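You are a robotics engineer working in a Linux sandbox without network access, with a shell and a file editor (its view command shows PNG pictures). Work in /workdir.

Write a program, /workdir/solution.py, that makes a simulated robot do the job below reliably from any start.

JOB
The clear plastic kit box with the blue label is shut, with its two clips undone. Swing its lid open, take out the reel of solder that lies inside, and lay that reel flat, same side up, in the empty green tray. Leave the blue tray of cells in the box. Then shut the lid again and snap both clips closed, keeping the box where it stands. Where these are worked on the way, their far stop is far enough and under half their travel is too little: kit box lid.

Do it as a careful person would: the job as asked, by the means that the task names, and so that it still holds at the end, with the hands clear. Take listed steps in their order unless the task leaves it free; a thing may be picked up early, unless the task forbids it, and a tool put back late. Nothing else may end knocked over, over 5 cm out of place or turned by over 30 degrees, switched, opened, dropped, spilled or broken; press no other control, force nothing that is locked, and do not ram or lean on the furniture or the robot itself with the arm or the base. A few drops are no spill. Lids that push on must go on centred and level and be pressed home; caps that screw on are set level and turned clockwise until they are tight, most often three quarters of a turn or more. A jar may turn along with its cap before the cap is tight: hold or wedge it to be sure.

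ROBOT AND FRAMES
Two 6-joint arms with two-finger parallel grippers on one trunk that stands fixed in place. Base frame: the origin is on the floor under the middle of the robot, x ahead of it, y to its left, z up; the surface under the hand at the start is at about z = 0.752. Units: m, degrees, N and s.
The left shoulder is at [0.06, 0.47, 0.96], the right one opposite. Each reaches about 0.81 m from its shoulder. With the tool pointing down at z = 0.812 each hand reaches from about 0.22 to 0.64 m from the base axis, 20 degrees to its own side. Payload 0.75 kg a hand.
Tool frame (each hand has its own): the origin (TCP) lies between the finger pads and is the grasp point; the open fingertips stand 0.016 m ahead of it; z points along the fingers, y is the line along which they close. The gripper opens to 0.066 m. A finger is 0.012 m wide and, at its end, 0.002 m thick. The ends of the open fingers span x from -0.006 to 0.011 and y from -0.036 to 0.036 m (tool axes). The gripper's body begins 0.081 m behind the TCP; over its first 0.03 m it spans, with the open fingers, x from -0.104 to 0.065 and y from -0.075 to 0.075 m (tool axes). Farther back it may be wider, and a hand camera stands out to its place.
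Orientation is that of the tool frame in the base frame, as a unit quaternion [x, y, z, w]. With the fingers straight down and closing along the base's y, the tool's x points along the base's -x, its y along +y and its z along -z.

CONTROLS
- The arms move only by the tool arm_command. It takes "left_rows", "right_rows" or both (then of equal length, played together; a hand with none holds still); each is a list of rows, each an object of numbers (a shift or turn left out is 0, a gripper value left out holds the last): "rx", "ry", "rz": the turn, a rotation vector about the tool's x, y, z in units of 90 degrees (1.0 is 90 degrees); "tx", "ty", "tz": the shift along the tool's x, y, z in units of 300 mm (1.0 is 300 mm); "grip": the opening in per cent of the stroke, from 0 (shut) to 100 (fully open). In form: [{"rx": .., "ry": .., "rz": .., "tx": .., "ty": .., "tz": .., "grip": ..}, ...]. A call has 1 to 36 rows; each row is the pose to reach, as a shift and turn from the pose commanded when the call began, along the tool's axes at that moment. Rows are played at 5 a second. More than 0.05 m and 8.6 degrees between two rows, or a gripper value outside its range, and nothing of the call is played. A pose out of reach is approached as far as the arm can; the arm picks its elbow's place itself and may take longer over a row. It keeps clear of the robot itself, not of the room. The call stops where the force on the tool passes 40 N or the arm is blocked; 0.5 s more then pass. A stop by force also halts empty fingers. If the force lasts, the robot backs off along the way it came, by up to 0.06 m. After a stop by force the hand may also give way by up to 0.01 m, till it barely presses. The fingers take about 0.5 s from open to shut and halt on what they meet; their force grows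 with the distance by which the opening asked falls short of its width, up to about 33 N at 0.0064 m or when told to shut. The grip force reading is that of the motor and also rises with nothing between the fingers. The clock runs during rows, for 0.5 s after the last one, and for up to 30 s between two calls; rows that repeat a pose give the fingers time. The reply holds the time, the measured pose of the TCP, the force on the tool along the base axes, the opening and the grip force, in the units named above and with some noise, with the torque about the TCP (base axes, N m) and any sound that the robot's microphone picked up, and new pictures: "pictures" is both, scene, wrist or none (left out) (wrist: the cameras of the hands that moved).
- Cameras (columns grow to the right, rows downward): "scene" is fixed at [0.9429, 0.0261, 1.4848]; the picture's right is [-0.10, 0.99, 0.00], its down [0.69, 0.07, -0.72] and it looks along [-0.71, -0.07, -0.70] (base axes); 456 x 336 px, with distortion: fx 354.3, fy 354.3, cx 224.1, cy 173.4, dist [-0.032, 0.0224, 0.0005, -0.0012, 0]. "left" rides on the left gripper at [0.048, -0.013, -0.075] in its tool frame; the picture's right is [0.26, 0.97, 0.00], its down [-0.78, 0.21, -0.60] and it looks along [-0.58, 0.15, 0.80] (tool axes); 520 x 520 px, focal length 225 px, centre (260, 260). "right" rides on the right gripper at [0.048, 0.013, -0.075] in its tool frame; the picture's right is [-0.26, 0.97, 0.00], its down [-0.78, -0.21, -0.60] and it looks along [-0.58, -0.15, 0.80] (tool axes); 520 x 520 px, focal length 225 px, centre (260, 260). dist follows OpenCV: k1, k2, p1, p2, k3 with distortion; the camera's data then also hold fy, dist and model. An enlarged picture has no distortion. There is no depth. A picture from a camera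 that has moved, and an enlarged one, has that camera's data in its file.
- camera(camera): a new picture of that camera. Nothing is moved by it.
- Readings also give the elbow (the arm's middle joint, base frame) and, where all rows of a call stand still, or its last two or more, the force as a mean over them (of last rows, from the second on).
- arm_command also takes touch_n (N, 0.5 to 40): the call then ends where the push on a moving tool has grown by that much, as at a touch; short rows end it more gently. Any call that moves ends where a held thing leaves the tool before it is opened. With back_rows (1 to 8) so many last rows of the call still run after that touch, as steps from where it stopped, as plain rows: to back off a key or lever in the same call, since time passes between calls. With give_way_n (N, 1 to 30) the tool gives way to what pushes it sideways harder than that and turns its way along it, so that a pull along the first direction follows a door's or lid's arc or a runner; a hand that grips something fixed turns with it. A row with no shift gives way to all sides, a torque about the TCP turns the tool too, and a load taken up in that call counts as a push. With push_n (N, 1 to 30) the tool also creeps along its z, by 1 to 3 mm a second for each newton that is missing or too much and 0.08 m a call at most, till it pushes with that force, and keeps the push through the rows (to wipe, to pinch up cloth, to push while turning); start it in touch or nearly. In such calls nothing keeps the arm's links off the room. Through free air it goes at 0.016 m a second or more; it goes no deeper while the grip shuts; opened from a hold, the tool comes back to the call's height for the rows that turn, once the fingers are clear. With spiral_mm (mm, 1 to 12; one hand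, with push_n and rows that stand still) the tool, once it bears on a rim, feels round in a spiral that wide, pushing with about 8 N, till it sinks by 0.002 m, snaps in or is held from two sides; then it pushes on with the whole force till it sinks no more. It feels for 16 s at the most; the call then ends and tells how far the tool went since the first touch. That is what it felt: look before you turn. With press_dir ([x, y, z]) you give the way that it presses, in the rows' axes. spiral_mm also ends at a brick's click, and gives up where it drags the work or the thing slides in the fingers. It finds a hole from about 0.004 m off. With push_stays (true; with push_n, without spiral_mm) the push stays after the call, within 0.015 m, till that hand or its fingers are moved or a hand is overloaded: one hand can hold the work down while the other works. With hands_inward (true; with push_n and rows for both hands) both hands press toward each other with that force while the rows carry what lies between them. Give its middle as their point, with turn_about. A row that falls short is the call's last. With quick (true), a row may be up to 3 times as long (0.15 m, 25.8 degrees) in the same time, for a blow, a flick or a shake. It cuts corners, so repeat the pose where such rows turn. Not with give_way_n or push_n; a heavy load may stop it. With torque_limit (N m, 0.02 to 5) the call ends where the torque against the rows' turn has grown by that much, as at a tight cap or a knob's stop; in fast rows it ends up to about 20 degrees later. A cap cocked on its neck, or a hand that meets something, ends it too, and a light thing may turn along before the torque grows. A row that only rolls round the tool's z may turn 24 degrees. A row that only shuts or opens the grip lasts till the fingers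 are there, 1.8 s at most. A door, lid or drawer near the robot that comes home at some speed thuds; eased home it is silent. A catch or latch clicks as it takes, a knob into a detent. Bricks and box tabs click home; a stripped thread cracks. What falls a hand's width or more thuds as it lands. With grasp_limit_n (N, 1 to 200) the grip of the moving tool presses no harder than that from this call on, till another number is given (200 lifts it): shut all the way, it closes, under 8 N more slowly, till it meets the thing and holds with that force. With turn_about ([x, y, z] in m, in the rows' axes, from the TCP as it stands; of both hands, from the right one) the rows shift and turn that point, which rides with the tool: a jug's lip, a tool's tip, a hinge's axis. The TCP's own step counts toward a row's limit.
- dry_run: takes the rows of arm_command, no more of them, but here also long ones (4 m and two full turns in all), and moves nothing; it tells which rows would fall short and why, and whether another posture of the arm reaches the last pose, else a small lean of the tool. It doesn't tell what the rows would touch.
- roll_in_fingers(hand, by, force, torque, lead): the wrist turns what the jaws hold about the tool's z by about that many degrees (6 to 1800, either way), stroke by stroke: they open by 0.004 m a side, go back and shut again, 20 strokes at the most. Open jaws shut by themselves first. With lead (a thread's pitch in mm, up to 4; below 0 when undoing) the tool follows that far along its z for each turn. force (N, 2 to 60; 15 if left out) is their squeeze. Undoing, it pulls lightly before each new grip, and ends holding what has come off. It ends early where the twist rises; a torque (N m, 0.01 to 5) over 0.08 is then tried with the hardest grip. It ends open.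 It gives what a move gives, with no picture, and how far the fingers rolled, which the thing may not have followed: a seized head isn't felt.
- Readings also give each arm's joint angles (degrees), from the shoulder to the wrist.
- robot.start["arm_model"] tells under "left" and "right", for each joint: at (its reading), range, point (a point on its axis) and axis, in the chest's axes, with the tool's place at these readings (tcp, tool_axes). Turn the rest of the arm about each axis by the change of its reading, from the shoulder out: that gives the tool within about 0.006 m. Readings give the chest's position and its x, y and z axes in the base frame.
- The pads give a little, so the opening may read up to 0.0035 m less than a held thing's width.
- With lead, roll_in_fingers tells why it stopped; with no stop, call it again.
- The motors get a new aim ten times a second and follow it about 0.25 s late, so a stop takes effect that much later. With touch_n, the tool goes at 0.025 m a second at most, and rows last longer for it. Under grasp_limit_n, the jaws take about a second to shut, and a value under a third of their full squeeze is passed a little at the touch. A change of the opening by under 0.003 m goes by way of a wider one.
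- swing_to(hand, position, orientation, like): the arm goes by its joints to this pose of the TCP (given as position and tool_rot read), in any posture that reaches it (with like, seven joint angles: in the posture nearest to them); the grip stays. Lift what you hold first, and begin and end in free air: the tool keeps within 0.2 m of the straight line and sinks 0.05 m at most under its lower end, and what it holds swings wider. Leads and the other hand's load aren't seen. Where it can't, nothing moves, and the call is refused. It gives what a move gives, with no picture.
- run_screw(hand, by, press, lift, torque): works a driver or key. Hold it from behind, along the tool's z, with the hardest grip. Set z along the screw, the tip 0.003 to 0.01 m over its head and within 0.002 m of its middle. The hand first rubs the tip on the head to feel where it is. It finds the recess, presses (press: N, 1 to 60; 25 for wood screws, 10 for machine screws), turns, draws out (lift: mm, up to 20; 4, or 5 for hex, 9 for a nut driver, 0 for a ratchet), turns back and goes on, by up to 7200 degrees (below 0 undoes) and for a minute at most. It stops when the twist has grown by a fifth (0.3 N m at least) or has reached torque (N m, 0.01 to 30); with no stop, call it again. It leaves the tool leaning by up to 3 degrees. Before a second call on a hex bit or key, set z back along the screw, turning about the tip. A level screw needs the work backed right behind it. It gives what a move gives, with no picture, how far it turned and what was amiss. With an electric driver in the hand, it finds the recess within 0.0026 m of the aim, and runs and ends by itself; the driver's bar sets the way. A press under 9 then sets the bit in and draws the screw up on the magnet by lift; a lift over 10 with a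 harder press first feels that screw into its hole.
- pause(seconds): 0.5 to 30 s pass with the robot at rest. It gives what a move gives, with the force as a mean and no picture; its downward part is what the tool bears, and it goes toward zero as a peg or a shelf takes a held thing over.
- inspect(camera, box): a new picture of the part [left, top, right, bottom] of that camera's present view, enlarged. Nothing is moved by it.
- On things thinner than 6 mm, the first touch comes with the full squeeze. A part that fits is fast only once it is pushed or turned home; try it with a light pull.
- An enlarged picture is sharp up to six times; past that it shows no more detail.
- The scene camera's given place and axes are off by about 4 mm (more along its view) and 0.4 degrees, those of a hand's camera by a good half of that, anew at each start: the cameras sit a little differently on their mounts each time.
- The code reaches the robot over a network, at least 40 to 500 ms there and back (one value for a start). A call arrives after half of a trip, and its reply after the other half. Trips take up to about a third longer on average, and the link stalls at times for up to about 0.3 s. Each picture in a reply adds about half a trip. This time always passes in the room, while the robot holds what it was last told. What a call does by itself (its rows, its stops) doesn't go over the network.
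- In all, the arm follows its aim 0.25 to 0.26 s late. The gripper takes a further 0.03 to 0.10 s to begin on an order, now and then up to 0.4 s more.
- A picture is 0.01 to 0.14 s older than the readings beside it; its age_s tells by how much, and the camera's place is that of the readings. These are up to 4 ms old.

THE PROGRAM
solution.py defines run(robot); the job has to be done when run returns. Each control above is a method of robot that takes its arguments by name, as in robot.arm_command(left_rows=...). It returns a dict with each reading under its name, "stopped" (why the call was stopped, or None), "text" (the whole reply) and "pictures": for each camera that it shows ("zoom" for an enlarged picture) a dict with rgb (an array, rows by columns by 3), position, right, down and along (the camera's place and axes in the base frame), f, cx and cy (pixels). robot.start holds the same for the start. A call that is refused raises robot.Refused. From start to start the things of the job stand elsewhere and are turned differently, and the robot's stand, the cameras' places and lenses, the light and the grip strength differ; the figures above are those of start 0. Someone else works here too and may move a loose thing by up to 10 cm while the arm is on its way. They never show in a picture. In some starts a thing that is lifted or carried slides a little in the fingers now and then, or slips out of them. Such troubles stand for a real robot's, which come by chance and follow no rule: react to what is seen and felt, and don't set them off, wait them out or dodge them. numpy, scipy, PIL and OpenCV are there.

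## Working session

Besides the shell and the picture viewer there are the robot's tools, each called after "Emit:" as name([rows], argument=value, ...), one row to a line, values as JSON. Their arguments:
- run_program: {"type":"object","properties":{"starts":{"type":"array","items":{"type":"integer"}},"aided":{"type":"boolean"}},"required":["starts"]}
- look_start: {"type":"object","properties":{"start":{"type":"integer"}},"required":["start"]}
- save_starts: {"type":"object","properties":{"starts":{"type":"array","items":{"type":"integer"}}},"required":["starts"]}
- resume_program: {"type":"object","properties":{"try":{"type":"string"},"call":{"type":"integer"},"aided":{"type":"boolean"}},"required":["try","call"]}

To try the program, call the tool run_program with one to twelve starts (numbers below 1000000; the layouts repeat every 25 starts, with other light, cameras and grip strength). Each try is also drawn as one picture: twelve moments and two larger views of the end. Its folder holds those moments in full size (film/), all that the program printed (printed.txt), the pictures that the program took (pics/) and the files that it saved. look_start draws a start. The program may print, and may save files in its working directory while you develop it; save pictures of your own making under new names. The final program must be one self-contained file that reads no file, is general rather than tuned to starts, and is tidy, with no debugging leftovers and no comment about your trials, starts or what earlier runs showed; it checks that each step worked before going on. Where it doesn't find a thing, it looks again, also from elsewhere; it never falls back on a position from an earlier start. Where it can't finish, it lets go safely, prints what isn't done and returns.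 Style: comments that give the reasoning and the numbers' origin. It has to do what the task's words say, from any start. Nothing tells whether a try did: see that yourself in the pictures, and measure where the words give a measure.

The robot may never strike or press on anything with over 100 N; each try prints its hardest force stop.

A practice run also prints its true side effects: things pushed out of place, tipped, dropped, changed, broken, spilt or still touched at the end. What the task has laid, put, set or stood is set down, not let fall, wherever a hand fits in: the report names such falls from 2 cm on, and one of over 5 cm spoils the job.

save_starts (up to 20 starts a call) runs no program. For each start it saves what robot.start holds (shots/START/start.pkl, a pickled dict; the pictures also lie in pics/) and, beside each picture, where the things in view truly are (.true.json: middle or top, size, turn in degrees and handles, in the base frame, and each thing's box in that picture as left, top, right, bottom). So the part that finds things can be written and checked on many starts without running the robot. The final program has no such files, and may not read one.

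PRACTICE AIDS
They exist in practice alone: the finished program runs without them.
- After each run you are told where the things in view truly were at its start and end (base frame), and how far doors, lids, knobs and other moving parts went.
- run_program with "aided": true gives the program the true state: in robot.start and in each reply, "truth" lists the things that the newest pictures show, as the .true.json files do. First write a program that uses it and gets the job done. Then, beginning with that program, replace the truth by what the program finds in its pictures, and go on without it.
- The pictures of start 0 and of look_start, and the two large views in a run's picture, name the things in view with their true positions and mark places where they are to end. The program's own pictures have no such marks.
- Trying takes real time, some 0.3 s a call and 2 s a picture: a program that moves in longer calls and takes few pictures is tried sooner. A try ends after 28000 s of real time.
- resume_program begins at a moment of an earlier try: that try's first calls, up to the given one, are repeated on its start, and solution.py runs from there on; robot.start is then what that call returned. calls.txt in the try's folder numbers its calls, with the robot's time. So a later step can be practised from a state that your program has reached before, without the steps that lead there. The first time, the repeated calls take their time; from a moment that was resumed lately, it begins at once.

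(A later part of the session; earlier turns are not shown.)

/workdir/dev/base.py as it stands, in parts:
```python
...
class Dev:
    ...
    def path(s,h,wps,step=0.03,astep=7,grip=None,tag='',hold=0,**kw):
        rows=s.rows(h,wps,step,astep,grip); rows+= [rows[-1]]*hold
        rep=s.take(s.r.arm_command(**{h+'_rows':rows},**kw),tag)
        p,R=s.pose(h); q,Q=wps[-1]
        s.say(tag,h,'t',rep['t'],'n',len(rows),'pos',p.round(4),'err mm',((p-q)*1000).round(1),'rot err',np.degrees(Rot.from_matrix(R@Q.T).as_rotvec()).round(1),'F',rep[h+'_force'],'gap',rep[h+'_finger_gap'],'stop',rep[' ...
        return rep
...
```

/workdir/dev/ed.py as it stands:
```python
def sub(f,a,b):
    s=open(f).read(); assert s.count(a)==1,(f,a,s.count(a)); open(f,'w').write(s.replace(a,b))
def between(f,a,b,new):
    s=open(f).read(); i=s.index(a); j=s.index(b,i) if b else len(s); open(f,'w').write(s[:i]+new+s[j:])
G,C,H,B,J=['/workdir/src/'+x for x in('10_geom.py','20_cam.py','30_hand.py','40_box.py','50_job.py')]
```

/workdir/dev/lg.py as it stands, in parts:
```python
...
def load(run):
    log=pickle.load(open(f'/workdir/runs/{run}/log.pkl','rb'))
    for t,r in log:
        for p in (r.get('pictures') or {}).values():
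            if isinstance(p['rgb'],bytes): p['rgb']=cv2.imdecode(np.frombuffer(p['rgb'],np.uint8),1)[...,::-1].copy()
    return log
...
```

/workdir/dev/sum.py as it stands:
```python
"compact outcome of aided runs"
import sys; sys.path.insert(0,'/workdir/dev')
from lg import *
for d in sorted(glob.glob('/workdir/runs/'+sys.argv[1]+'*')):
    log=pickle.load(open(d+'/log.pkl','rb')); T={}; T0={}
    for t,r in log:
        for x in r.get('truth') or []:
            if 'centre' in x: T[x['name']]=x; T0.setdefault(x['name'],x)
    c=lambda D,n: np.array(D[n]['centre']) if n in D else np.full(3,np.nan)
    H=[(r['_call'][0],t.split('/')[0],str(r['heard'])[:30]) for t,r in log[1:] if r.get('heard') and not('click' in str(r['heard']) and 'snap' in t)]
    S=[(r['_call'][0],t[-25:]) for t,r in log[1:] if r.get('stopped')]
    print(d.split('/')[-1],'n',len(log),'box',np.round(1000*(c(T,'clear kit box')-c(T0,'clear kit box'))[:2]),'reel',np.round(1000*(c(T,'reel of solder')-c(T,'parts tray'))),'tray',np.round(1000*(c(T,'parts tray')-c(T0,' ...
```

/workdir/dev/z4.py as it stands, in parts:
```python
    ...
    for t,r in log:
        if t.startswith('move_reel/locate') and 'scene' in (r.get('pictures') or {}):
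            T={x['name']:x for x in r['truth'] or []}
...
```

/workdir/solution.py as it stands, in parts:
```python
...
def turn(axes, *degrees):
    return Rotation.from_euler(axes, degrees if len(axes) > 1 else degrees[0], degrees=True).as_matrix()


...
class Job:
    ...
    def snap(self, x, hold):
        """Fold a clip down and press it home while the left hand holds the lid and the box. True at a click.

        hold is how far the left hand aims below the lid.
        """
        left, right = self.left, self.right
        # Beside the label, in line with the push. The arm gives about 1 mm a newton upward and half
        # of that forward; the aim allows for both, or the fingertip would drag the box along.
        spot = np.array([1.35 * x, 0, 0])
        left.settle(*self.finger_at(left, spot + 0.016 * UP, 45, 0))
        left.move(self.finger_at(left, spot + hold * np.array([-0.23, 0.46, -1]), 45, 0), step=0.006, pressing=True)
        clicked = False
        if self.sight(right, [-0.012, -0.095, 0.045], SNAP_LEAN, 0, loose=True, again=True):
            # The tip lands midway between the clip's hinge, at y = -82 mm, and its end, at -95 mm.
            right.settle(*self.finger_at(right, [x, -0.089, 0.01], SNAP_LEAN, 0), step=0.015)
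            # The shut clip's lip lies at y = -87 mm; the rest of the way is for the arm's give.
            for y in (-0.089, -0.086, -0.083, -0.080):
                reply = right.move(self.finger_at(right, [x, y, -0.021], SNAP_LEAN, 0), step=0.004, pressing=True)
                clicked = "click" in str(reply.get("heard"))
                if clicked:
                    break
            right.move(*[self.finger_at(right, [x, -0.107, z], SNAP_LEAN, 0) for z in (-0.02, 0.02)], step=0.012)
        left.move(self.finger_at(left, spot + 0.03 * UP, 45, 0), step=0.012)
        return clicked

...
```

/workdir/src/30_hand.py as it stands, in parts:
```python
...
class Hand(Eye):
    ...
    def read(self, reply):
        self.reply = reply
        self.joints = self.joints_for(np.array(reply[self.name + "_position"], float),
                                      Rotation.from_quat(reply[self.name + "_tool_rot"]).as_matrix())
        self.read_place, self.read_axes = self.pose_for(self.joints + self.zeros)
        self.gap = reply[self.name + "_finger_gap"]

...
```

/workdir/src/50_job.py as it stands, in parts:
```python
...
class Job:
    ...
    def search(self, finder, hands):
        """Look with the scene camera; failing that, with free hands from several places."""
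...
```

Emit:
run_program(starts=[61], aided=true)

```text
start 61: the program ran to its end; ended at 242 s after 137 calls; force stops 1, the hardest at 40 N; side effects: none; picture: runs/041_start61/film.png
truly, at the start (base frame, m): kit box lid middle [0.324, 0.108, 0.791], turned to -0.0 degrees (shut 0.0, open 186.0); reel of solder middle [0.36, 0.1, 0.766], turned -90.0 degrees; parts tray top [0.561, 0.154, 0.754], turned 159.0 degrees; right kit box clip middle [0.372, 0.017, 0.787], turned to 80.0 degrees (shut 0.0, open 80.0); left kit box clip middle [0.278, 0.017, 0.786], turned to 80.0 degrees (shut 0.0, open 80.0); fresh alkaline cell middle [0.275, 0.057, 0.761], turned 0.0 degrees; yellow wire reel middle [0.33, 0.25, 0.763], turned -90.0 degrees; sealed controller board pack middle [0.486, -0.159, 0.76], turned 0.0 degrees; fresh alkaline cell middle [0.275, 0.074, 0.761], turned 0.0 degrees; fresh alkaline cell middle [0.275, 0.091, 0.761], turned 0.0 degrees; clear kit box middle [0.325, 0.108, 0.769], turned 0.0 degrees; tray of fresh cells middle [0.275, 0.1, 0.76], turned 0.0 degrees; fresh alkaline cell middle [0.275, 0.108, 0.761], turned 0.0 degrees; ultrasonic sensor middle [0.496, -0.209, 0.759], turned -103.0 degrees; sealed character display pack middle [0.429, -0.265, 0.761], turned 0.0 degrees; fresh alkaline cell middle [0.275, 0.125, 0.761], turned 0.0 degrees
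truly, at the end (base frame, m): kit box lid middle [0.329, 0.113, 0.791], turned to -0.0 degrees (shut 0.0, open 186.0); reel of solder middle [0.565, 0.16, 0.767], turned -60.0 degrees; parts tray top [0.561, 0.154, 0.754], turned 159.0 degrees; right kit box clip middle [0.378, 0.03, 0.781], turned to 0.0 degrees (shut 0.0, open 80.0); left kit box clip middle [0.284, 0.028, 0.779], turned to -0.0 degrees (shut 0.0, open 80.0); yellow wire reel middle [0.33, 0.25, 0.763], turned -90.0 degrees; sealed controller board pack middle [0.486, -0.159, 0.76], turned 0.0 degrees; fresh alkaline cell middle [0.28, 0.057, 0.761], turned 2.0 degrees; sealed character display pack middle [0.429, -0.265, 0.761], turned 0.0 degrees; fresh alkaline cell middle [0.28, 0.074, 0.761], turned 2.0 degrees; fresh alkaline cell middle [0.278, 0.142, 0.761], turned 1.0 degrees; ultrasonic sensor middle [0.496, -0.209, 0.759], turned -103.0 degrees; fresh alkaline cell middle [0.279, 0.091, 0.761], turned 1.0 degrees; fresh alkaline cell middle [0.278, 0.125, 0.761], turned 1.0 degrees; clear kit box middle [0.329, 0.113, 0.769], turned 1.0 degrees; sealed diode pack middle [0.503, -0.249, 0.758], turned 0.0 degrees
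truly, parts that move: kit box lid turns from 0 (shut) to 186 (open) degrees: -0 at the start, -0 to 181.5 on the way, -0 at the end; right kit box clip turns from 0 (shut) to 80 (open) degrees: 80 at the start, 0 to 80 on the way, 0 at the end; left kit box clip turns from 0 (shut) to 80 (open) degrees: 80 at the start, -0 to 80 on the way, -0 at the end; ctrl key slides from 0 (shut) to 4 (open) mm: -0 at the start, -0 to -0 on the way, -0 at the end; fn key slides from 0 (shut) to 4 (open) mm: -0 at the start, -0 to -0 on the way, -0 at the end; shift key slides from 0 (shut) to 4 (open) mm: -0 at the start, -0 to -0 on the way, -0 at the end; caps key slides from 0 (shut) to 4 (open) mm: -0 at the start, -0 to -0 on the way, -0 at the end; alt key slides from 0 (shut) to 4 (open) mm: -0 at the start, -0 to -0 on the way, -0 at the end
```

```bash
cd /workdir; cp dev/final_v1.py solution.py; python3 dev/sum.py 041; grep -v -E "^  #.*(open_lid|park|shut_lid)" runs/041_start61/notes.txt | sed 's/  */ /g; s/\[181.5, 80.0, 80.0\]//; s/move_reel\///; s/ q \[[^]]*\]//' | cut -c1-140 | sed -n '9,62p'
```

```text
041_start61 n 138 box [4. 5.] reel [4. 6. 3.] tray [0. 0.] [-0.0, -0.0, 0.0] [] [(127, 'snap_clips/snap/move')] 
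> 30 register scene -> OpenBox [0.3234 0.1114] 0.2
> 30 open_lid -> None
 T lid 181.5 [80.0, 80.0] box [0.325, 0.108] 0.0 reel [0.36, 0.1, 0.766] 1
> 33 register scene -> Tray [0.5627 0.1551] -20.7
 #34 survey/move l t 62.8 n 14 [0.5342, 0.2156, 0.8631] F [-15.2, 5.7, 2.2] gap 0.0663 
 surprise l [-7. -6. 1.] [-2.4 -0.3 0.9] {'loose': False}
> 36 register l[[-14. -5.9 -9.1] [-0.4 0. -1.2 2.7 -1.4 0.1]] -> Tray [0.5627 0.1551] -20.7
> 37 register scene -> Tray [0.5627 0.1551] -20.7
 #38 look_for_reel/move l t 68.4 n 8 [0.341, 0.1593, 0.908] F [12.0, -8.9, -3.5] gap 0.0663 
> 40 find_reel left -> Reel [0.363 0.0962 0.7746] tilt 2.3
 #41 pick/move l t 72.3 n 3 [0.3741, 0.1377, 0.8757] F [-10.9, 9.1, 1.1] gap 0.0663 
> 43 find_reel left -> Reel [0.3613 0.0944 0.7741] tilt 1.6
 #44 pick/move l t 76.5 n 4 [0.3681, 0.1157, 0.8177] F [-6.4, 7.2, 5.2] gap 0.0663 
> 46 find_reel left -> Reel [0.3591 0.0924 0.7742] tilt 2.0
 #47 pick/settle/move l t 81.1 n 7 [0.3636, 0.0979, 0.7833] F [-6.7, 7.0, 5.5] gap 0.0663 
 #48 pick/set_gap l t 83.0 n 1 [0.3637, 0.0962, 0.7834] F [-4.6, 4.8, 5.4] gap 0.0483 
 #49 pick/move l t 85.2 n 6 [0.3618, 0.1017, 0.8236] F [-1.3, -0.7, -10.2] gap 0.0483 
> 49 pick left -> True
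 T lid 181.5 [80.0, 80.0] box [0.325, 0.108] 0.0 reel [0.361, 0.104, 0.807] 1
 #51 lay/move l t 89.2 n 12 [0.5588, 0.1838, 0.8306] F [-18.9, 8.4, 1.1] gap 0.0483 
> 52 register scene -> Tray [0.5628 0.155 ] -20.7
 #53 lay/settle/move l t 91.7 n 4 [0.5676, 0.1562, 0.8215] F [-21.5, 10.6, 0.9] gap 0.0483 
 #54 lay/release/move l t 94.5 n 9 [0.5681, 0.158, 0.7829] F [3.6, -2.2, 4.9] gap 0.0483 
 #55 lay/release/set_gap l t 95.8 n 1 [0.5682, 0.1582, 0.7823] F [2.6, -1.1, 5.5] gap 0.061 
 #56 lay/release/move l t 98.0 n 6 [0.5678, 0.1575, 0.8202] F [-0.2, 0.3, -7.4] gap 0.061 
> 56 lay left -> True
 T lid 181.5 [80.0, 80.0] box [0.325, 0.108] 0.0 reel [0.565, 0.16, 0.767] 0
 #58 lies_in_tray/move l t 100.3 n 4 [0.5514, 0.1982, 0.8813] F [21.0, -8.9, -4.6] gap 0.066 
> 60 find_reel left -> Reel [0.5654 0.159 0.7772] tilt 1.7
 surprise l [3. 4. 3.] [ 1.7 0.1 -0.6] {'loose': True}
> 62 register l[[-14.2 -6. -6.3] [-0.4 0. -1.2 2.7 -1.4 0.1]] -> Tray [0.5592 0.1515] -19.5
> 62 lies_in_tray left -> True
 #63 move l t 106.3 n 3 [0.5531, 0.1988, 0.9132] F [1.2, -0.9, -8.3] gap 0.066 
> 65 register scene -> OpenBox [0.3235 0.1114] 0.2
> 71 register scene -> None
 surprise r [ 1. 1. -1.] [-0.1 -0.3 0. ] {}
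> 77 register r[[10. 2.4 -2.5] [-0.1 -0.1 -0.3 0. 1.9 -1.4]] -> Box [0.3237 0.11 ] 0.1
> 77 shut_lid -> None
 T lid -0.0 [80.0, 80.0] box [0.325, 0.108] 0.0 reel [0.565, 0.16, 0.767] 0
 #79 snap_clips/sight/move l t 144.2 n 8 [0.3289, 0.2043, 0.8688] F [-8.8, 5.6, 3.2] gap 0.0 [-0.0, 80.0, 80.0]
 surprise l [-5. 2. -2.] [-0.7 0.3 -0.1] {}
> 81 register l[[-4.8 -2.5 -7. ] [-0.4 0. -1.2 2.7 -1.4 0.1]] -> Box [0.3288 0.1074] 0.4
 #82 snap_clips/snap/settle/move l t 148.4 n 5 [0.2708, 0.1248, 0.826] F [-6.7, 7.3, 5.5] gap 0.0 [-0.0, 80.0, 80.0]
 #83 snap_clips/snap/move l t 150.7 n 7 [0.2713, 0.1247, 0.8082] F [-4.1, 2.5, 22.3] gap 0.0 [-0.0, 80.0, 80.0]
 #84 snap_clips/snap/sight/move r t 153.2 n 7 [0.3152, 0.0056, 0.8503] F [-9.5, -14.2, 2.5] gap 0.0 [-0.0, 80.0, 80.0]
 surprise r [1. 2. 2.] [-0.6 0.4 0. ] {}
> 86 register r[[10. 2.4 -0.7] [-0.1 -0.1 -0.3 0. 1.9 -1.4]] -> Box [0.3281 0.1059] -0.3
 #87 snap_clips/snap/settle/move r t 157.3 n 5 [0.2785, 0.0094, 0.817] F [2.9, 3.3, 4.2] gap 0.0 [-0.0, 80.0, 80.0]
 #88 snap_clips/snap/move r t 160.1 n 9 [0.2797, 0.0086, 0.7858] F [-7.9, -10.9, 6.7] gap 0.0 [-0.0, 79.9, 8.6]
 #89 snap_clips/snap/move r t 161.4 n 2 [0.2797, 0.0108, 0.7853] F [-7.2, -15.3, 4.7] gap 0.0 [-0.0, 79.9, -0.0]
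 #90 snap_clips/snap/move r t 162.9 n 3 [0.2801, 0.0115, 0.7853] F [-11.1, -25.5, 10.3] gap 0.0 [-0.0, 79.9, -0.0]
 #91 snap_clips/snap/move r t 164.4 n 3 [0.2807, 0.0135, 0.785] F [-11.7, -28.9, 12.3] gap 0.0 [-0.0, 79.9, -0.0]
 #92 snap_clips/snap/move r t 166.8 n 7 [0.2795, -0.0089, 0.8253] F [-2.5, -3.1, -9.0] gap 0.0 [-0.0, 79.9, -0.0]
 #93 snap_clips/snap/move l t 168.5 n 4 [0.2696, 0.1205, 0.8395] F [1.3, 2.2, -10.1] gap 0.0 [-0.0, 79.9, -0.0]
```

```bash
cd /workdir; grep -v -E "^  #.*(open_lid|park|shut_lid)" runs/041_start61/notes.txt | sed 's/  */ /g; s/snap_clips\///; s/ q \[[^]]*\]//; s/gap 0.0 //' | cut -c1-130 | sed -n '63,125p'; grep "^!" runs/039_start61/notes.txt; python3 - <<'E'
import pickle
for run in('039_start61','041_start61'):
    L=pickle.load(open(f'/workdir/runs/{run}/log.pkl','rb'))
    print(run,[(r['_call'][0],r.get('heard')) for t,r in L[1:] if r.get('heard')])
E
```

```text
> 93 snap -> False
 T lid -0.0 [-0.0, 79.9] box [0.326, 0.108] 1.0 reel [0.565, 0.16, 0.767] 0
 #95 snap/settle/move l t 171.3 n 6 [0.3929, 0.1204, 0.8241] F [-11.2, 5.1, 3.1] [-0.0, 79.9, -0.0]
 #96 snap/settle/move l t 172.7 n 2 [0.3954, 0.1198, 0.8256] F [-1.4, -0.4, -8.5] [-0.0, 79.9, -0.0]
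 #97 snap/move l t 175.0 n 7 [0.3967, 0.1233, 0.8095] F [2.6, -0.1, 17.2] [-0.0, 79.9, -0.0]
 #98 snap/sight/move r t 176.5 n 3 [0.3118, 0.003, 0.8527] F [-9.4, -12.7, 2.4] [-0.0, 79.9, -0.0]
 surprise r [-1. -1. 0.] [ 0. -0.2 -0.2] {}
> 100 register r[[10. 2.4 -1.2] [-0.1 -0.1 -0.3 0. 1.9 -1.4]] -> Box [0.3294 0.1078] 0.1
 #101 snap/settle/move r t 180.9 n 6 [0.3736, 0.0107, 0.814] F [-12.1, -13.6, 3.1] [-0.0, 79.9, -0.0]
 #102 snap/settle/move r t 182.3 n 2 [0.3758, 0.0092, 0.8151] F [-0.8, -1.4, -7.4] [-0.0, 79.9, -0.0]
 #103 snap/settle/move r t 183.7 n 2 [0.3766, 0.0123, 0.8187] F [0.4, -0.7, -5.5] [-0.0, 79.9, -0.0]
 #104 snap/move r t 186.6 n 10 [0.3728, 0.0101, 0.7841] F [3.6, 3.8, 5.2] [-0.0, 0.1, -0.0]
! 104 snap/move click 
 #105 snap/move r t 188.9 n 7 [0.3747, -0.0086, 0.8238] F [-2.3, -1.1, -8.7] [-0.0, 0.1, -0.0]
 #106 snap/move l t 190.7 n 4 [0.3965, 0.123, 0.8392] F [-0.2, 0.2, -8.8] [-0.0, 0.0, -0.0]
> 106 snap -> True
 T lid -0.0 [-0.0, 0.0] box [0.327, 0.108] 1.0 reel [0.565, 0.16, 0.767] 0
 #109 undone_clips/sight/move r t 196.2 n 5 [0.316, 0.0411, 0.89] F [-9.7, -18.7, -1.6] gap 0.0659 [-0.0, 0.0, -0.0]
 surprise r [-1. 0. -1.] [0.1 0.4 0.1] {}
> 111 register r[[10. 2.4 -2. ] [-0.1 -0.1 -0.3 0. 1.9 -1.4]] -> Box [0.3299 0.108 ] -0.3
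> 113 undone_clips right -> []
 #115 sight/move l t 205.3 n 7 [0.3343, 0.201, 0.8693] F [-9.0, 5.8, 3.7] [-0.0, 0.0, -0.0]
 surprise l [-0. 1. -0.] [-0.3 -0.1 0.3] {}
> 117 register l[[-4.8 -2.5 -6.9] [-0.4 0. -1.2 2.7 -1.4 0.1]] -> Box [0.3309 0.1071] 1.3
 #118 snap/settle/move l t 209.4 n 5 [0.2724, 0.1232, 0.8251] F [-7.0, 7.7, 5.8] [-0.0, 0.0, -0.0]
 #119 snap/move l t 212.0 n 8 [0.2737, 0.124, 0.808] F [-4.2, 2.2, 27.9] [-0.0, 0.0, -0.0]
 #120 snap/sight/move r t 214.3 n 7 [0.3194, 0.0026, 0.8504] F [-9.4, -14.8, 0.1] [-0.0, 0.0, -0.0]
 surprise r [1. 2. 0.] [ 0. -0.1 -0.2] {}
> 122 register r[[10. 2.4 -1.1] [-0.1 -0.1 -0.3 0. 1.9 -1.4]] -> Box [0.3303 0.1062] 0.4
 #123 snap/settle/move r t 218.4 n 5 [0.2817, 0.0094, 0.8172] F [2.8, 4.4, 5.6] [-0.0, 0.0, -0.0]
 #124 snap/move r t 221.1 n 9 [0.2821, 0.0084, 0.7849] F [1.8, 3.3, 5.3] [-0.0, 0.0, -0.0]
 #125 snap/move r t 222.5 n 2 [0.2818, 0.0108, 0.7845] F [-8.0, -17.7, 6.0] [-0.0, 0.0, -0.0]
 #126 snap/move r t 223.8 n 2 [0.282, 0.0113, 0.7844] F [-10.8, -26.0, 9.5] [-0.0, 0.0, -0.0]
 #127 snap/move r t 225.6 n 3 [0.2827, 0.0109, 0.7815] F [2.8, 3.0, -2.3] [-0.0, 0.0, -0.0]
! 127 snap/move stopped in row 3 (right hand): the force on the tool passed its limit at 40 N (the reading
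 #128 snap/move r t 228.0 n 7 [0.2828, -0.0088, 0.8292] F [-2.8, -1.4, -8.8] [-0.0, 0.0, -0.0]
 #129 snap/move l t 229.8 n 4 [0.2789, 0.1138, 0.8641] F [0.4, 1.5, -8.8] [-0.0, 0.0, -0.0]
> 129 snap -> False
 T lid -0.0 [-0.0, 0.0] box [0.329, 0.113] 1.0 reel [0.565, 0.16, 0.767] 0
 #132 undone_clips/sight/move r t 235.1 n 4 [0.3159, 0.0381, 0.8886] F [-8.9, -16.6, 0.1] gap 0.0662 [-0.0, 0.0, -0.0]
 surprise r [-1. -6. -0.] [ 0. 0.2 -0. ] {}
> 134 register r[[10. 2.4 -2.2] [-0.1 -0.1 -0.3 0. 1.9 -1.4]] -> Box [0.3317 0.113 ] 0.6
> 136 undone_clips right -> []
! 72 shut_lid/move thud 
! 89 snap_clips/snap/move click 
! 101 snap_clips/snap/move click 
039_start61 [(72, 'thud'), (89, 'click'), (101, 'click')]
041_start61 [(104, 'click')]
```

```bash
cd /workdir; python3 - <<'E'
import glob,re,numpy as np
lat=[];pre=[];sil=0
for d in sorted(glob.glob('runs/03[4589]*')+glob.glob('runs/04*')):
    try: L=open(d+'/notes.txt').read().split('\n')
    except Exception: continue
    prev=None
    for i,l in enumerate(L):
        mm=re.match(r'\s+#(\d+) snap_clips/snap/move r .* F (\[.*?\]) gap .*\] (\[.*\])$',l)
        if not mm: prev=None if '#' in l and 'settle' in l else prev; continue
        F=eval(mm.group(2)); st=eval(mm.group(3)); n=sum(abs(v)<2 for v in st[1:])
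        before=[eval(re.search(r'(\[[^\[]*\])$',x).group(1)) for x in L[:i] if x.startswith('  #')][-1]
        nb=sum(abs(v)<2 for v in before[1:]); z=eval(re.search(r'n \d+ (\[.*?\])',l).group(1))[2]
        if n>nb: lat.append((F[1],d[5:])); sil+= 'click' not in L[i+1]
        elif z<0.8 and any(2<v<70 for v in st[1:]): pre.append((F[1],[v for v in st[1:] if 2<v<70][0],d[5:]))
print(len(lat),'latched, silent',sil,'Fy after latch',np.percentile([x[0] for x in lat],[0,5,25,50,100]))
print('not yet latched',sorted(pre)[:12],len(pre))
E
```

```text
43 latched, silent 2 Fy after latch [-16.1  -11.21  -3.55   0.7    4.  ]
not yet latched [(-10.9, 8.6, '041_start61'), (-10.0, 18.3, '039_start46'), (-7.3, 13.3, '035_start31'), (-7.0, 13.1, '039_start64'), (-0.7, 7.0, '039_start60'), (1.4, 18.3, '039_start46'), (3.0, 13.0, '035_start33'), (3.5, 14.5, '039_start55')] 8
```

```bash
cd /workdir; python3 - <<'E'
import sys; sys.path.insert(0,'dev')
from ed import *
sub(J,'''                if clicked:
                    break
''','''                # A clip takes at most 16 N, the joints' friction included. At half as much again it is home,
                # heard or not, and more would only shove the box.
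                if clicked or np.dot(reply["right_force"], turn("z", self.box.yaw)[:, 1]) < -24:
                    break
''')
E
cat src/*.py > solution.py; awk 'length>120' solution.py; python3 -c "
import importlib.util
s=importlib.util.spec_from_file_location('s','solution.py'); m=importlib.util.module_from_spec(s); s.loader.exec_module(m); print('ok')"; cp solution.py dev/final_v2.py; grep -c "development wrapper" solution.py
```

```text
ok
0
```

Emit:
run_program(starts=[70,71,72,73,74], aided=false)

```text
start 70: the program ran to its end; ended at 194 s after 105 calls; force stops 0; side effects: none; picture: runs/042_start70/film.png
truly, at the start (base frame, m): kit box lid middle [0.324, 0.108, 0.791], turned to -0.0 degrees (shut 0.0, open 186.0); reel of solder middle [0.36, 0.1, 0.766], turned -90.0 degrees; parts tray top [0.663, 0.127, 0.754], turned -29.0 degrees; right kit box clip middle [0.372, 0.017, 0.787], turned to 80.0 degrees (shut 0.0, open 80.0); left kit box clip middle [0.278, 0.017, 0.786], turned to 80.0 degrees (shut 0.0, open 80.0); yellow wire reel middle [0.33, 0.25, 0.763], turned -90.0 degrees; fresh alkaline cell middle [0.275, 0.142, 0.761], turned 0.0 degrees; clear kit box middle [0.325, 0.109, 0.769], turned 0.0 degrees; fresh alkaline cell middle [0.275, 0.125, 0.761], turned 0.0 degrees; fresh alkaline cell middle [0.275, 0.057, 0.761], turned 0.0 degrees; fresh alkaline cell middle [0.275, 0.108, 0.761], turned 0.0 degrees; fresh alkaline cell middle [0.275, 0.091, 0.761], turned 0.0 degrees; fresh alkaline cell middle [0.275, 0.074, 0.761], turned 0.0 degrees; tray of fresh cells middle [0.275, 0.1, 0.76], turned 0.0 degrees; sealed controller board pack middle [0.486, -0.159, 0.76], turned 0.0 degrees; sealed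 character display pack middle [0.429, -0.264, 0.761], turned 0.0 degrees
truly, at the end (base frame, m): kit box lid middle [0.325, 0.107, 0.791], turned to -0.0 degrees (shut 0.0, open 186.0); reel of solder middle [0.663, 0.128, 0.767], turned -45.0 degrees; parts tray top [0.663, 0.127, 0.754], turned -29.0 degrees; right kit box clip middle [0.373, 0.023, 0.781], turned to 0.0 degrees (shut 0.0, open 80.0); left kit box clip middle [0.279, 0.023, 0.779], turned to 0.0 degrees (shut 0.0, open 80.0); yellow wire reel middle [0.33, 0.25, 0.763], turned -90.0 degrees; sealed controller board pack middle [0.486, -0.159, 0.76], turned 0.0 degrees; fresh alkaline cell middle [0.276, 0.056, 0.761], turned 0.0 degrees; sealed character display pack middle [0.429, -0.264, 0.761], turned 0.0 degrees; fresh alkaline cell middle [0.276, 0.073, 0.761], turned 0.0 degrees; fresh alkaline cell middle [0.276, 0.141, 0.761], turned 0.0 degrees; ultrasonic sensor middle [0.496, -0.209, 0.759], turned -103.0 degrees; fresh alkaline cell middle [0.276, 0.09, 0.761], turned 0.0 degrees; fresh alkaline cell middle [0.276, 0.124, 0.761], turned 0.0 degrees; sealed diode pack middle [0.503, -0.249, 0.758], turned 0.0 degrees; clear kit box middle [0.326, 0.107, 0.769], turned 0.0 degrees
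truly, parts that move: kit box lid turns from 0 (shut) to 186 (open) degrees: -0 at the start, -0 to 181.5 on the way, -0 at the end; right kit box clip turns from 0 (shut) to 80 (open) degrees: 80 at the start, 0 to 80 on the way, 0 at the end; left kit box clip turns from 0 (shut) to 80 (open) degrees: 80 at the start, 0 to 80 on the way, 0 at the end; ctrl key slides from 0 (shut) to 4 (open) mm: -0 at the start, -0 to -0 on the way, -0 at the end; shift key slides from 0 (shut) to 4 (open) mm: -0 at the start, -0 to -0 on the way, -0 at the end; fn key slides from 0 (shut) to 4 (open) mm: -0 at the start, -0 to -0 on the way, -0 at the end; caps key slides from 0 (shut) to 4 (open) mm: -0 at the start, -0 to -0 on the way, -0 at the end; tab key slides from 0 (shut) to 4 (open) mm: -0 at the start, -0 to -0 on the way, -0 at the end

start 71: the program ran to its end; ended at 165 s after 104 calls; force stops 0; side effects: none; picture: runs/042_start71/film.png
truly, at the start (base frame, m): kit box lid middle [0.324, 0.008, 0.791], turned to -0.0 degrees (shut 0.0, open 186.0); reel of solder middle [0.36, 0.0, 0.766], turned -90.0 degrees; parts tray top [0.603, 0.029, 0.754], turned -40.0 degrees; left kit box clip middle [0.278, -0.083, 0.786], turned to 80.0 degrees (shut 0.0, open 80.0); yellow wire reel middle [0.33, 0.15, 0.763], turned -90.0 degrees; fresh alkaline cell middle [0.275, 0.042, 0.761], turned 0.0 degrees; fresh alkaline cell middle [0.275, 0.025, 0.761], turned 0.0 degrees; clear kit box middle [0.325, 0.009, 0.769], turned 0.0 degrees; fresh alkaline cell middle [0.275, 0.008, 0.761], turned 0.0 degrees; fresh alkaline cell middle [0.275, -0.043, 0.761], turned 0.0 degrees; fresh alkaline cell middle [0.275, -0.009, 0.761], turned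 0.0 degrees; tray of fresh cells middle [0.275, 0.0, 0.76], turned 0.0 degrees; fresh alkaline cell middle [0.275, -0.026, 0.761], turned 0.0 degrees; sealed controller board pack middle [0.486, -0.259, 0.76], turned 0.0 degrees; sealed character display pack middle [0.429, -0.364, 0.761], turned 0.0 degrees; ultrasonic sensor middle [0.496, -0.309, 0.759], turned -103.0 degrees
truly, at the end (base frame, m): kit box lid middle [0.325, 0.007, 0.791], turned to -0.0 degrees (shut 0.0, open 186.0); reel of solder middle [0.606, 0.024, 0.767], turned -45.0 degrees; parts tray top [0.603, 0.029, 0.754], turned -40.0 degrees; right kit box clip middle [0.372, -0.077, 0.781], turned to 0.1 degrees (shut 0.0, open 80.0); left kit box clip middle [0.278, -0.077, 0.779], turned to 0.0 degrees (shut 0.0, open 80.0); yellow wire reel middle [0.33, 0.15, 0.763], turned -90.0 degrees; sealed controller board pack middle [0.486, -0.259, 0.76], turned 0.0 degrees; fresh alkaline cell middle [0.275, -0.044, 0.761], turned 0.0 degrees; sealed character display pack middle [0.429, -0.364, 0.761], turned 0.0 degrees; fresh alkaline cell middle [0.275, 0.041, 0.761], turned 0.0 degrees; fresh alkaline cell middle [0.275, -0.027, 0.761], turned 0.0 degrees; ultrasonic sensor middle [0.496, -0.309, 0.759], turned -103.0 degrees; fresh alkaline cell middle [0.275, 0.024, 0.761], turned 0.0 degrees; fresh alkaline cell middle [0.275, -0.01, 0.761], turned 0.0 degrees; sealed diode pack middle [0.503, -0.349, 0.758], turned 0.0 degrees; clear kit box middle [0.325, 0.008, 0.769], turned 0.0 degrees
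truly, parts that move: kit box lid turns from 0 (shut) to 186 (open) degrees: -0 at the start, -0 to 181.5 on the way, -0 at the end; left kit box clip turns from 0 (shut) to 80 (open) degrees: 80 at the start, 0 to 80 on the way, 0 at the end; right kit box clip turns from 0 (shut) to 80 (open) degrees: 80 at the start, 0.1 to 80 on the way, 0.1 at the end; ctrl key slides from 0 (shut) to 4 (open) mm: -0 at the start, -0 to -0 on the way, -0 at the end; fn key slides from 0 (shut) to 4 (open) mm: -0 at the start, -0 to -0 on the way, -0 at the end; shift key slides from 0 (shut) to 4 (open) mm: -0 at the start, -0 to -0 on the way, -0 at the end; caps key slides from 0 (shut) to 4 (open) mm: -0 at the start, -0 to -0 on the way, -0 at the end; alt key slides from 0 (shut) to 4 (open) mm: -0 at the start, -0 to -0 on the way, -0 at the end

start 72: the program ran to its end; ended at 159 s after 103 calls; force stops 0; side effects: none; picture: runs/042_start72/film.png
truly, at the start (base frame, m): kit box lid middle [0.324, 0.008, 0.791], turned to -0.0 degrees (shut 0.0, open 186.0); reel of solder middle [0.36, 0.0, 0.766], turned -90.0 degrees; parts tray top [0.612, 0.063, 0.754], turned 8.0 degrees; left kit box clip middle [0.278, -0.083, 0.786], turned to 80.0 degrees (shut 0.0, open 80.0); yellow wire reel middle [0.33, 0.15, 0.763], turned -90.0 degrees; fresh alkaline cell middle [0.275, 0.042, 0.761], turned 0.0 degrees; clear kit box middle [0.325, 0.009, 0.769], turned 0.0 degrees; fresh alkaline cell middle [0.275, 0.025, 0.761], turned 0.0 degrees; fresh alkaline cell middle [0.275, 0.008, 0.761], turned 0.0 degrees; fresh alkaline cell middle [0.275, -0.009, 0.761], turned 0.0 degrees; tray of fresh cells middle [0.275, 0.0, 0.76], turned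 0.0 degrees; fresh alkaline cell middle [0.275, -0.026, 0.761], turned 0.0 degrees; fresh alkaline cell middle [0.275, -0.043, 0.761], turned 0.0 degrees; sealed controller board pack middle [0.486, -0.259, 0.76], turned 0.0 degrees; parts tray middle [0.612, 0.063, 0.764], turned 8.0 degrees; sealed character display pack middle [0.429, -0.364, 0.761], turned 0.0 degrees
truly, at the end (base frame, m): kit box lid middle [0.324, 0.007, 0.791], turned to -0.0 degrees (shut 0.0, open 186.0); reel of solder middle [0.615, 0.061, 0.767], turned -45.0 degrees; parts tray top [0.612, 0.063, 0.754], turned 8.0 degrees; right kit box clip middle [0.371, -0.077, 0.781], turned to 0.1 degrees (shut 0.0, open 80.0); left kit box clip middle [0.278, -0.077, 0.779], turned to -0.0 degrees (shut 0.0, open 80.0); yellow wire reel middle [0.33, 0.15, 0.763], turned -90.0 degrees; sealed controller board pack middle [0.486, -0.259, 0.76], turned 0.0 degrees; fresh alkaline cell middle [0.274, -0.044, 0.761], turned 0.0 degrees; sealed character display pack middle [0.429, -0.364, 0.761], turned 0.0 degrees; fresh alkaline cell middle [0.274, -0.027, 0.761], turned 0.0 degrees; fresh alkaline cell middle [0.274, 0.041, 0.761], turned 0.0 degrees; ultrasonic sensor middle [0.496, -0.309, 0.759], turned -103.0 degrees; fresh alkaline cell middle [0.274, -0.01, 0.761], turned 0.0 degrees; fresh alkaline cell middle [0.274, 0.024, 0.761], turned 0.0 degrees; sealed diode pack middle [0.503, -0.349, 0.758], turned 0.0 degrees; clear kit box middle [0.324, 0.008, 0.769], turned 0.0 degrees
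truly, parts that move: kit box lid turns from 0 (shut) to 186 (open) degrees: -0 at the start, -0 to 181.5 on the way, -0 at the end; left kit box clip turns from 0 (shut) to 80 (open) degrees: 80 at the start, -0 to 80 on the way, -0 at the end; right kit box clip turns from 0 (shut) to 80 (open) degrees: 80 at the start, 0.1 to 80 on the way, 0.1 at the end; ctrl key slides from 0 (shut) to 4 (open) mm: -0 at the start, -0 to -0 on the way, -0 at the end; shift key slides from 0 (shut) to 4 (open) mm: -0 at the start, -0 to -0 on the way, -0 at the end; fn key slides from 0 (shut) to 4 (open) mm: -0 at the start, -0 to -0 on the way, -0 at the end; caps key slides from 0 (shut) to 4 (open) mm: -0 at the start, -0 to -0 on the way, -0 at the end; tab key slides from 0 (shut) to 4 (open) mm: -0 at the start, -0 to -0 on the way, -0 at the end

start 73: the program ran to its end; ended at 162 s after 105 calls; force stops 0; side effects: none; picture: runs/042_start73/film.png
truly, at the start (base frame, m): kit box lid middle [0.374, 0.008, 0.791], turned to -0.0 degrees (shut 0.0, open 186.0); reel of solder middle [0.41, 0.0, 0.766], turned -90.0 degrees; parts tray top [0.592, 0.01, 0.754], turned -63.0 degrees; left kit box clip middle [0.328, -0.083, 0.786], turned to 80.0 degrees (shut 0.0, open 80.0); yellow wire reel middle [0.38, 0.15, 0.763], turned -90.0 degrees; fresh alkaline cell middle [0.325, 0.042, 0.761], turned 0.0 degrees; fresh alkaline cell middle [0.325, 0.025, 0.761], turned 0.0 degrees; fresh alkaline cell middle [0.325, 0.008, 0.761], turned 0.0 degrees; clear kit box middle [0.375, 0.009, 0.769], turned 0.0 degrees; fresh alkaline cell middle [0.325, -0.009, 0.761], turned 0.0 degrees; tray of fresh cells middle [0.325, 0.0, 0.76], turned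 0.0 degrees; fresh alkaline cell middle [0.325, -0.026, 0.761], turned 0.0 degrees; fresh alkaline cell middle [0.325, -0.043, 0.761], turned 0.0 degrees; parts tray middle [0.592, 0.01, 0.764], turned -63.0 degrees; sealed controller board pack middle [0.536, -0.259, 0.76], turned 0.0 degrees
truly, at the end (base frame, m): kit box lid middle [0.375, 0.009, 0.791], turned to -0.0 degrees (shut 0.0, open 186.0); reel of solder middle [0.594, 0.009, 0.767], turned -100.0 degrees; parts tray top [0.592, 0.01, 0.754], turned -64.0 degrees; right kit box clip middle [0.422, -0.075, 0.781], turned to -0.0 degrees (shut 0.0, open 80.0); left kit box clip middle [0.328, -0.075, 0.779], turned to 0.0 degrees (shut 0.0, open 80.0); yellow wire reel middle [0.38, 0.15, 0.763], turned -90.0 degrees; sealed controller board pack middle [0.536, -0.259, 0.76], turned 0.0 degrees; fresh alkaline cell middle [0.325, -0.042, 0.761], turned 0.0 degrees; sealed character display pack middle [0.479, -0.364, 0.761], turned 0.0 degrees; fresh alkaline cell middle [0.325, -0.025, 0.761], turned 0.0 degrees; fresh alkaline cell middle [0.325, 0.043, 0.761], turned 0.0 degrees; ultrasonic sensor middle [0.546, -0.309, 0.759], turned -103.0 degrees; fresh alkaline cell middle [0.325, -0.008, 0.761], turned 0.0 degrees; fresh alkaline cell middle [0.325, 0.026, 0.761], turned 0.0 degrees; sealed diode pack middle [0.553, -0.349, 0.758], turned 0.0 degrees; clear kit box middle [0.375, 0.009, 0.769], turned 0.0 degrees
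truly, parts that move: kit box lid turns from 0 (shut) to 186 (open) degrees: -0 at the start, -0 to 181.5 on the way, -0 at the end; left kit box clip turns from 0 (shut) to 80 (open) degrees: 80 at the start, 0 to 80 on the way, 0 at the end; right kit box clip turns from 0 (shut) to 80 (open) degrees: 80 at the start, -0 to 80 on the way, -0 at the end; ctrl key slides from 0 (shut) to 4 (open) mm: -0 at the start, -0 to -0 on the way, -0 at the end; fn key slides from 0 (shut) to 4 (open) mm: -0 at the start, -0 to -0 on the way, -0 at the end; shift key slides from 0 (shut) to 4 (open) mm: -0 at the start, -0 to -0 on the way, -0 at the end; alt key slides from 0 (shut) to 4 (open) mm: -0 at the start, -0 to -0 on the way, -0 at the end; caps key slides from 0 (shut) to 4 (open) mm: -0 at the start, -0 to -0 on the way, -0 at the end

start 74: the program ran to its end; ended at 169 s after 103 calls; force stops 0; side effects: none; picture: runs/042_start74/film.png
truly, at the start (base frame, m): kit box lid middle [0.374, -0.092, 0.791], turned to -0.0 degrees (shut 0.0, open 186.0); reel of solder middle [0.41, -0.1, 0.766], turned -90.0 degrees; parts tray top [0.575, -0.117, 0.754], turned 90.0 degrees; fresh alkaline cell middle [0.325, -0.058, 0.761], turned 0.0 degrees; fresh alkaline cell middle [0.325, -0.075, 0.761], turned 0.0 degrees; yellow wire reel middle [0.38, 0.05, 0.763], turned -90.0 degrees; fresh alkaline cell middle [0.325, -0.092, 0.761], turned 0.0 degrees; fresh alkaline cell middle [0.325, -0.109, 0.761], turned 0.0 degrees; tray of fresh cells middle [0.325, -0.1, 0.76], turned 0.0 degrees; clear kit box middle [0.375, -0.091, 0.769], turned 0.0 degrees; fresh alkaline cell middle [0.325, -0.126, 0.761], turned 0.0 degrees; fresh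 alkaline cell middle [0.325, -0.143, 0.761], turned 0.0 degrees; sealed controller board pack middle [0.536, -0.359, 0.76], turned 0.0 degrees; sealed character display pack middle [0.479, -0.464, 0.761], turned 0.0 degrees; ultrasonic sensor middle [0.546, -0.409, 0.759], turned -103.0 degrees; sealed diode pack middle [0.553, -0.449, 0.758], turned 0.0 degrees
truly, at the end (base frame, m): kit box lid middle [0.375, -0.091, 0.791], turned to -0.0 degrees (shut 0.0, open 186.0); reel of solder middle [0.579, -0.118, 0.767], turned -85.0 degrees; parts tray top [0.575, -0.117, 0.754], turned 90.0 degrees; right kit box clip middle [0.422, -0.176, 0.781], turned to 0.1 degrees (shut 0.0, open 80.0); left kit box clip middle [0.328, -0.175, 0.779], turned to 0.0 degrees (shut 0.0, open 80.0); yellow wire reel middle [0.38, 0.05, 0.763], turned -90.0 degrees; sealed controller board pack middle [0.536, -0.359, 0.76], turned 0.0 degrees; fresh alkaline cell middle [0.325, -0.142, 0.761], turned 0.0 degrees; sealed character display pack middle [0.479, -0.464, 0.761], turned 0.0 degrees; fresh alkaline cell middle [0.325, -0.125, 0.761], turned 0.0 degrees; fresh alkaline cell middle [0.325, -0.057, 0.761], turned 0.0 degrees; ultrasonic sensor middle [0.546, -0.409, 0.759], turned -103.0 degrees; fresh alkaline cell middle [0.325, -0.108, 0.761], turned 0.0 degrees; clear kit box middle [0.375, -0.091, 0.769], turned 0.0 degrees; fresh alkaline cell middle [0.325, -0.074, 0.761], turned 0.0 degrees; sealed diode pack middle [0.553, -0.449, 0.758], turned 0.0 degrees
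truly, parts that move: kit box lid turns from 0 (shut) to 186 (open) degrees: -0 at the start, -0 to 181.5 on the way, -0 at the end; right kit box clip turns from 0 (shut) to 80 (open) degrees: 80 at the start, 0.1 to 80 on the way, 0.1 at the end; left kit box clip turns from 0 (shut) to 80 (open) degrees: 80 at the start, 0 to 80 on the way, 0 at the end; ctrl key slides from 0 (shut) to 4 (open) mm: -0 at the start, -0 to -0 on the way, -0 at the end; fn key slides from 0 (shut) to 4 (open) mm: -0 at the start, -0 to -0 on the way, -0 at the end; shift key slides from 0 (shut) to 4 (open) mm: -0 at the start, -0 to -0 on the way, -0 at the end; alt key slides from 0 (shut) to 4 (open) mm: -0 at the start, -0 to -0 on the way, -0 at the end; caps key slides from 0 (shut) to 4 (open) mm: -0 at the start, -0 to -0 on the way, -0 at the end
```

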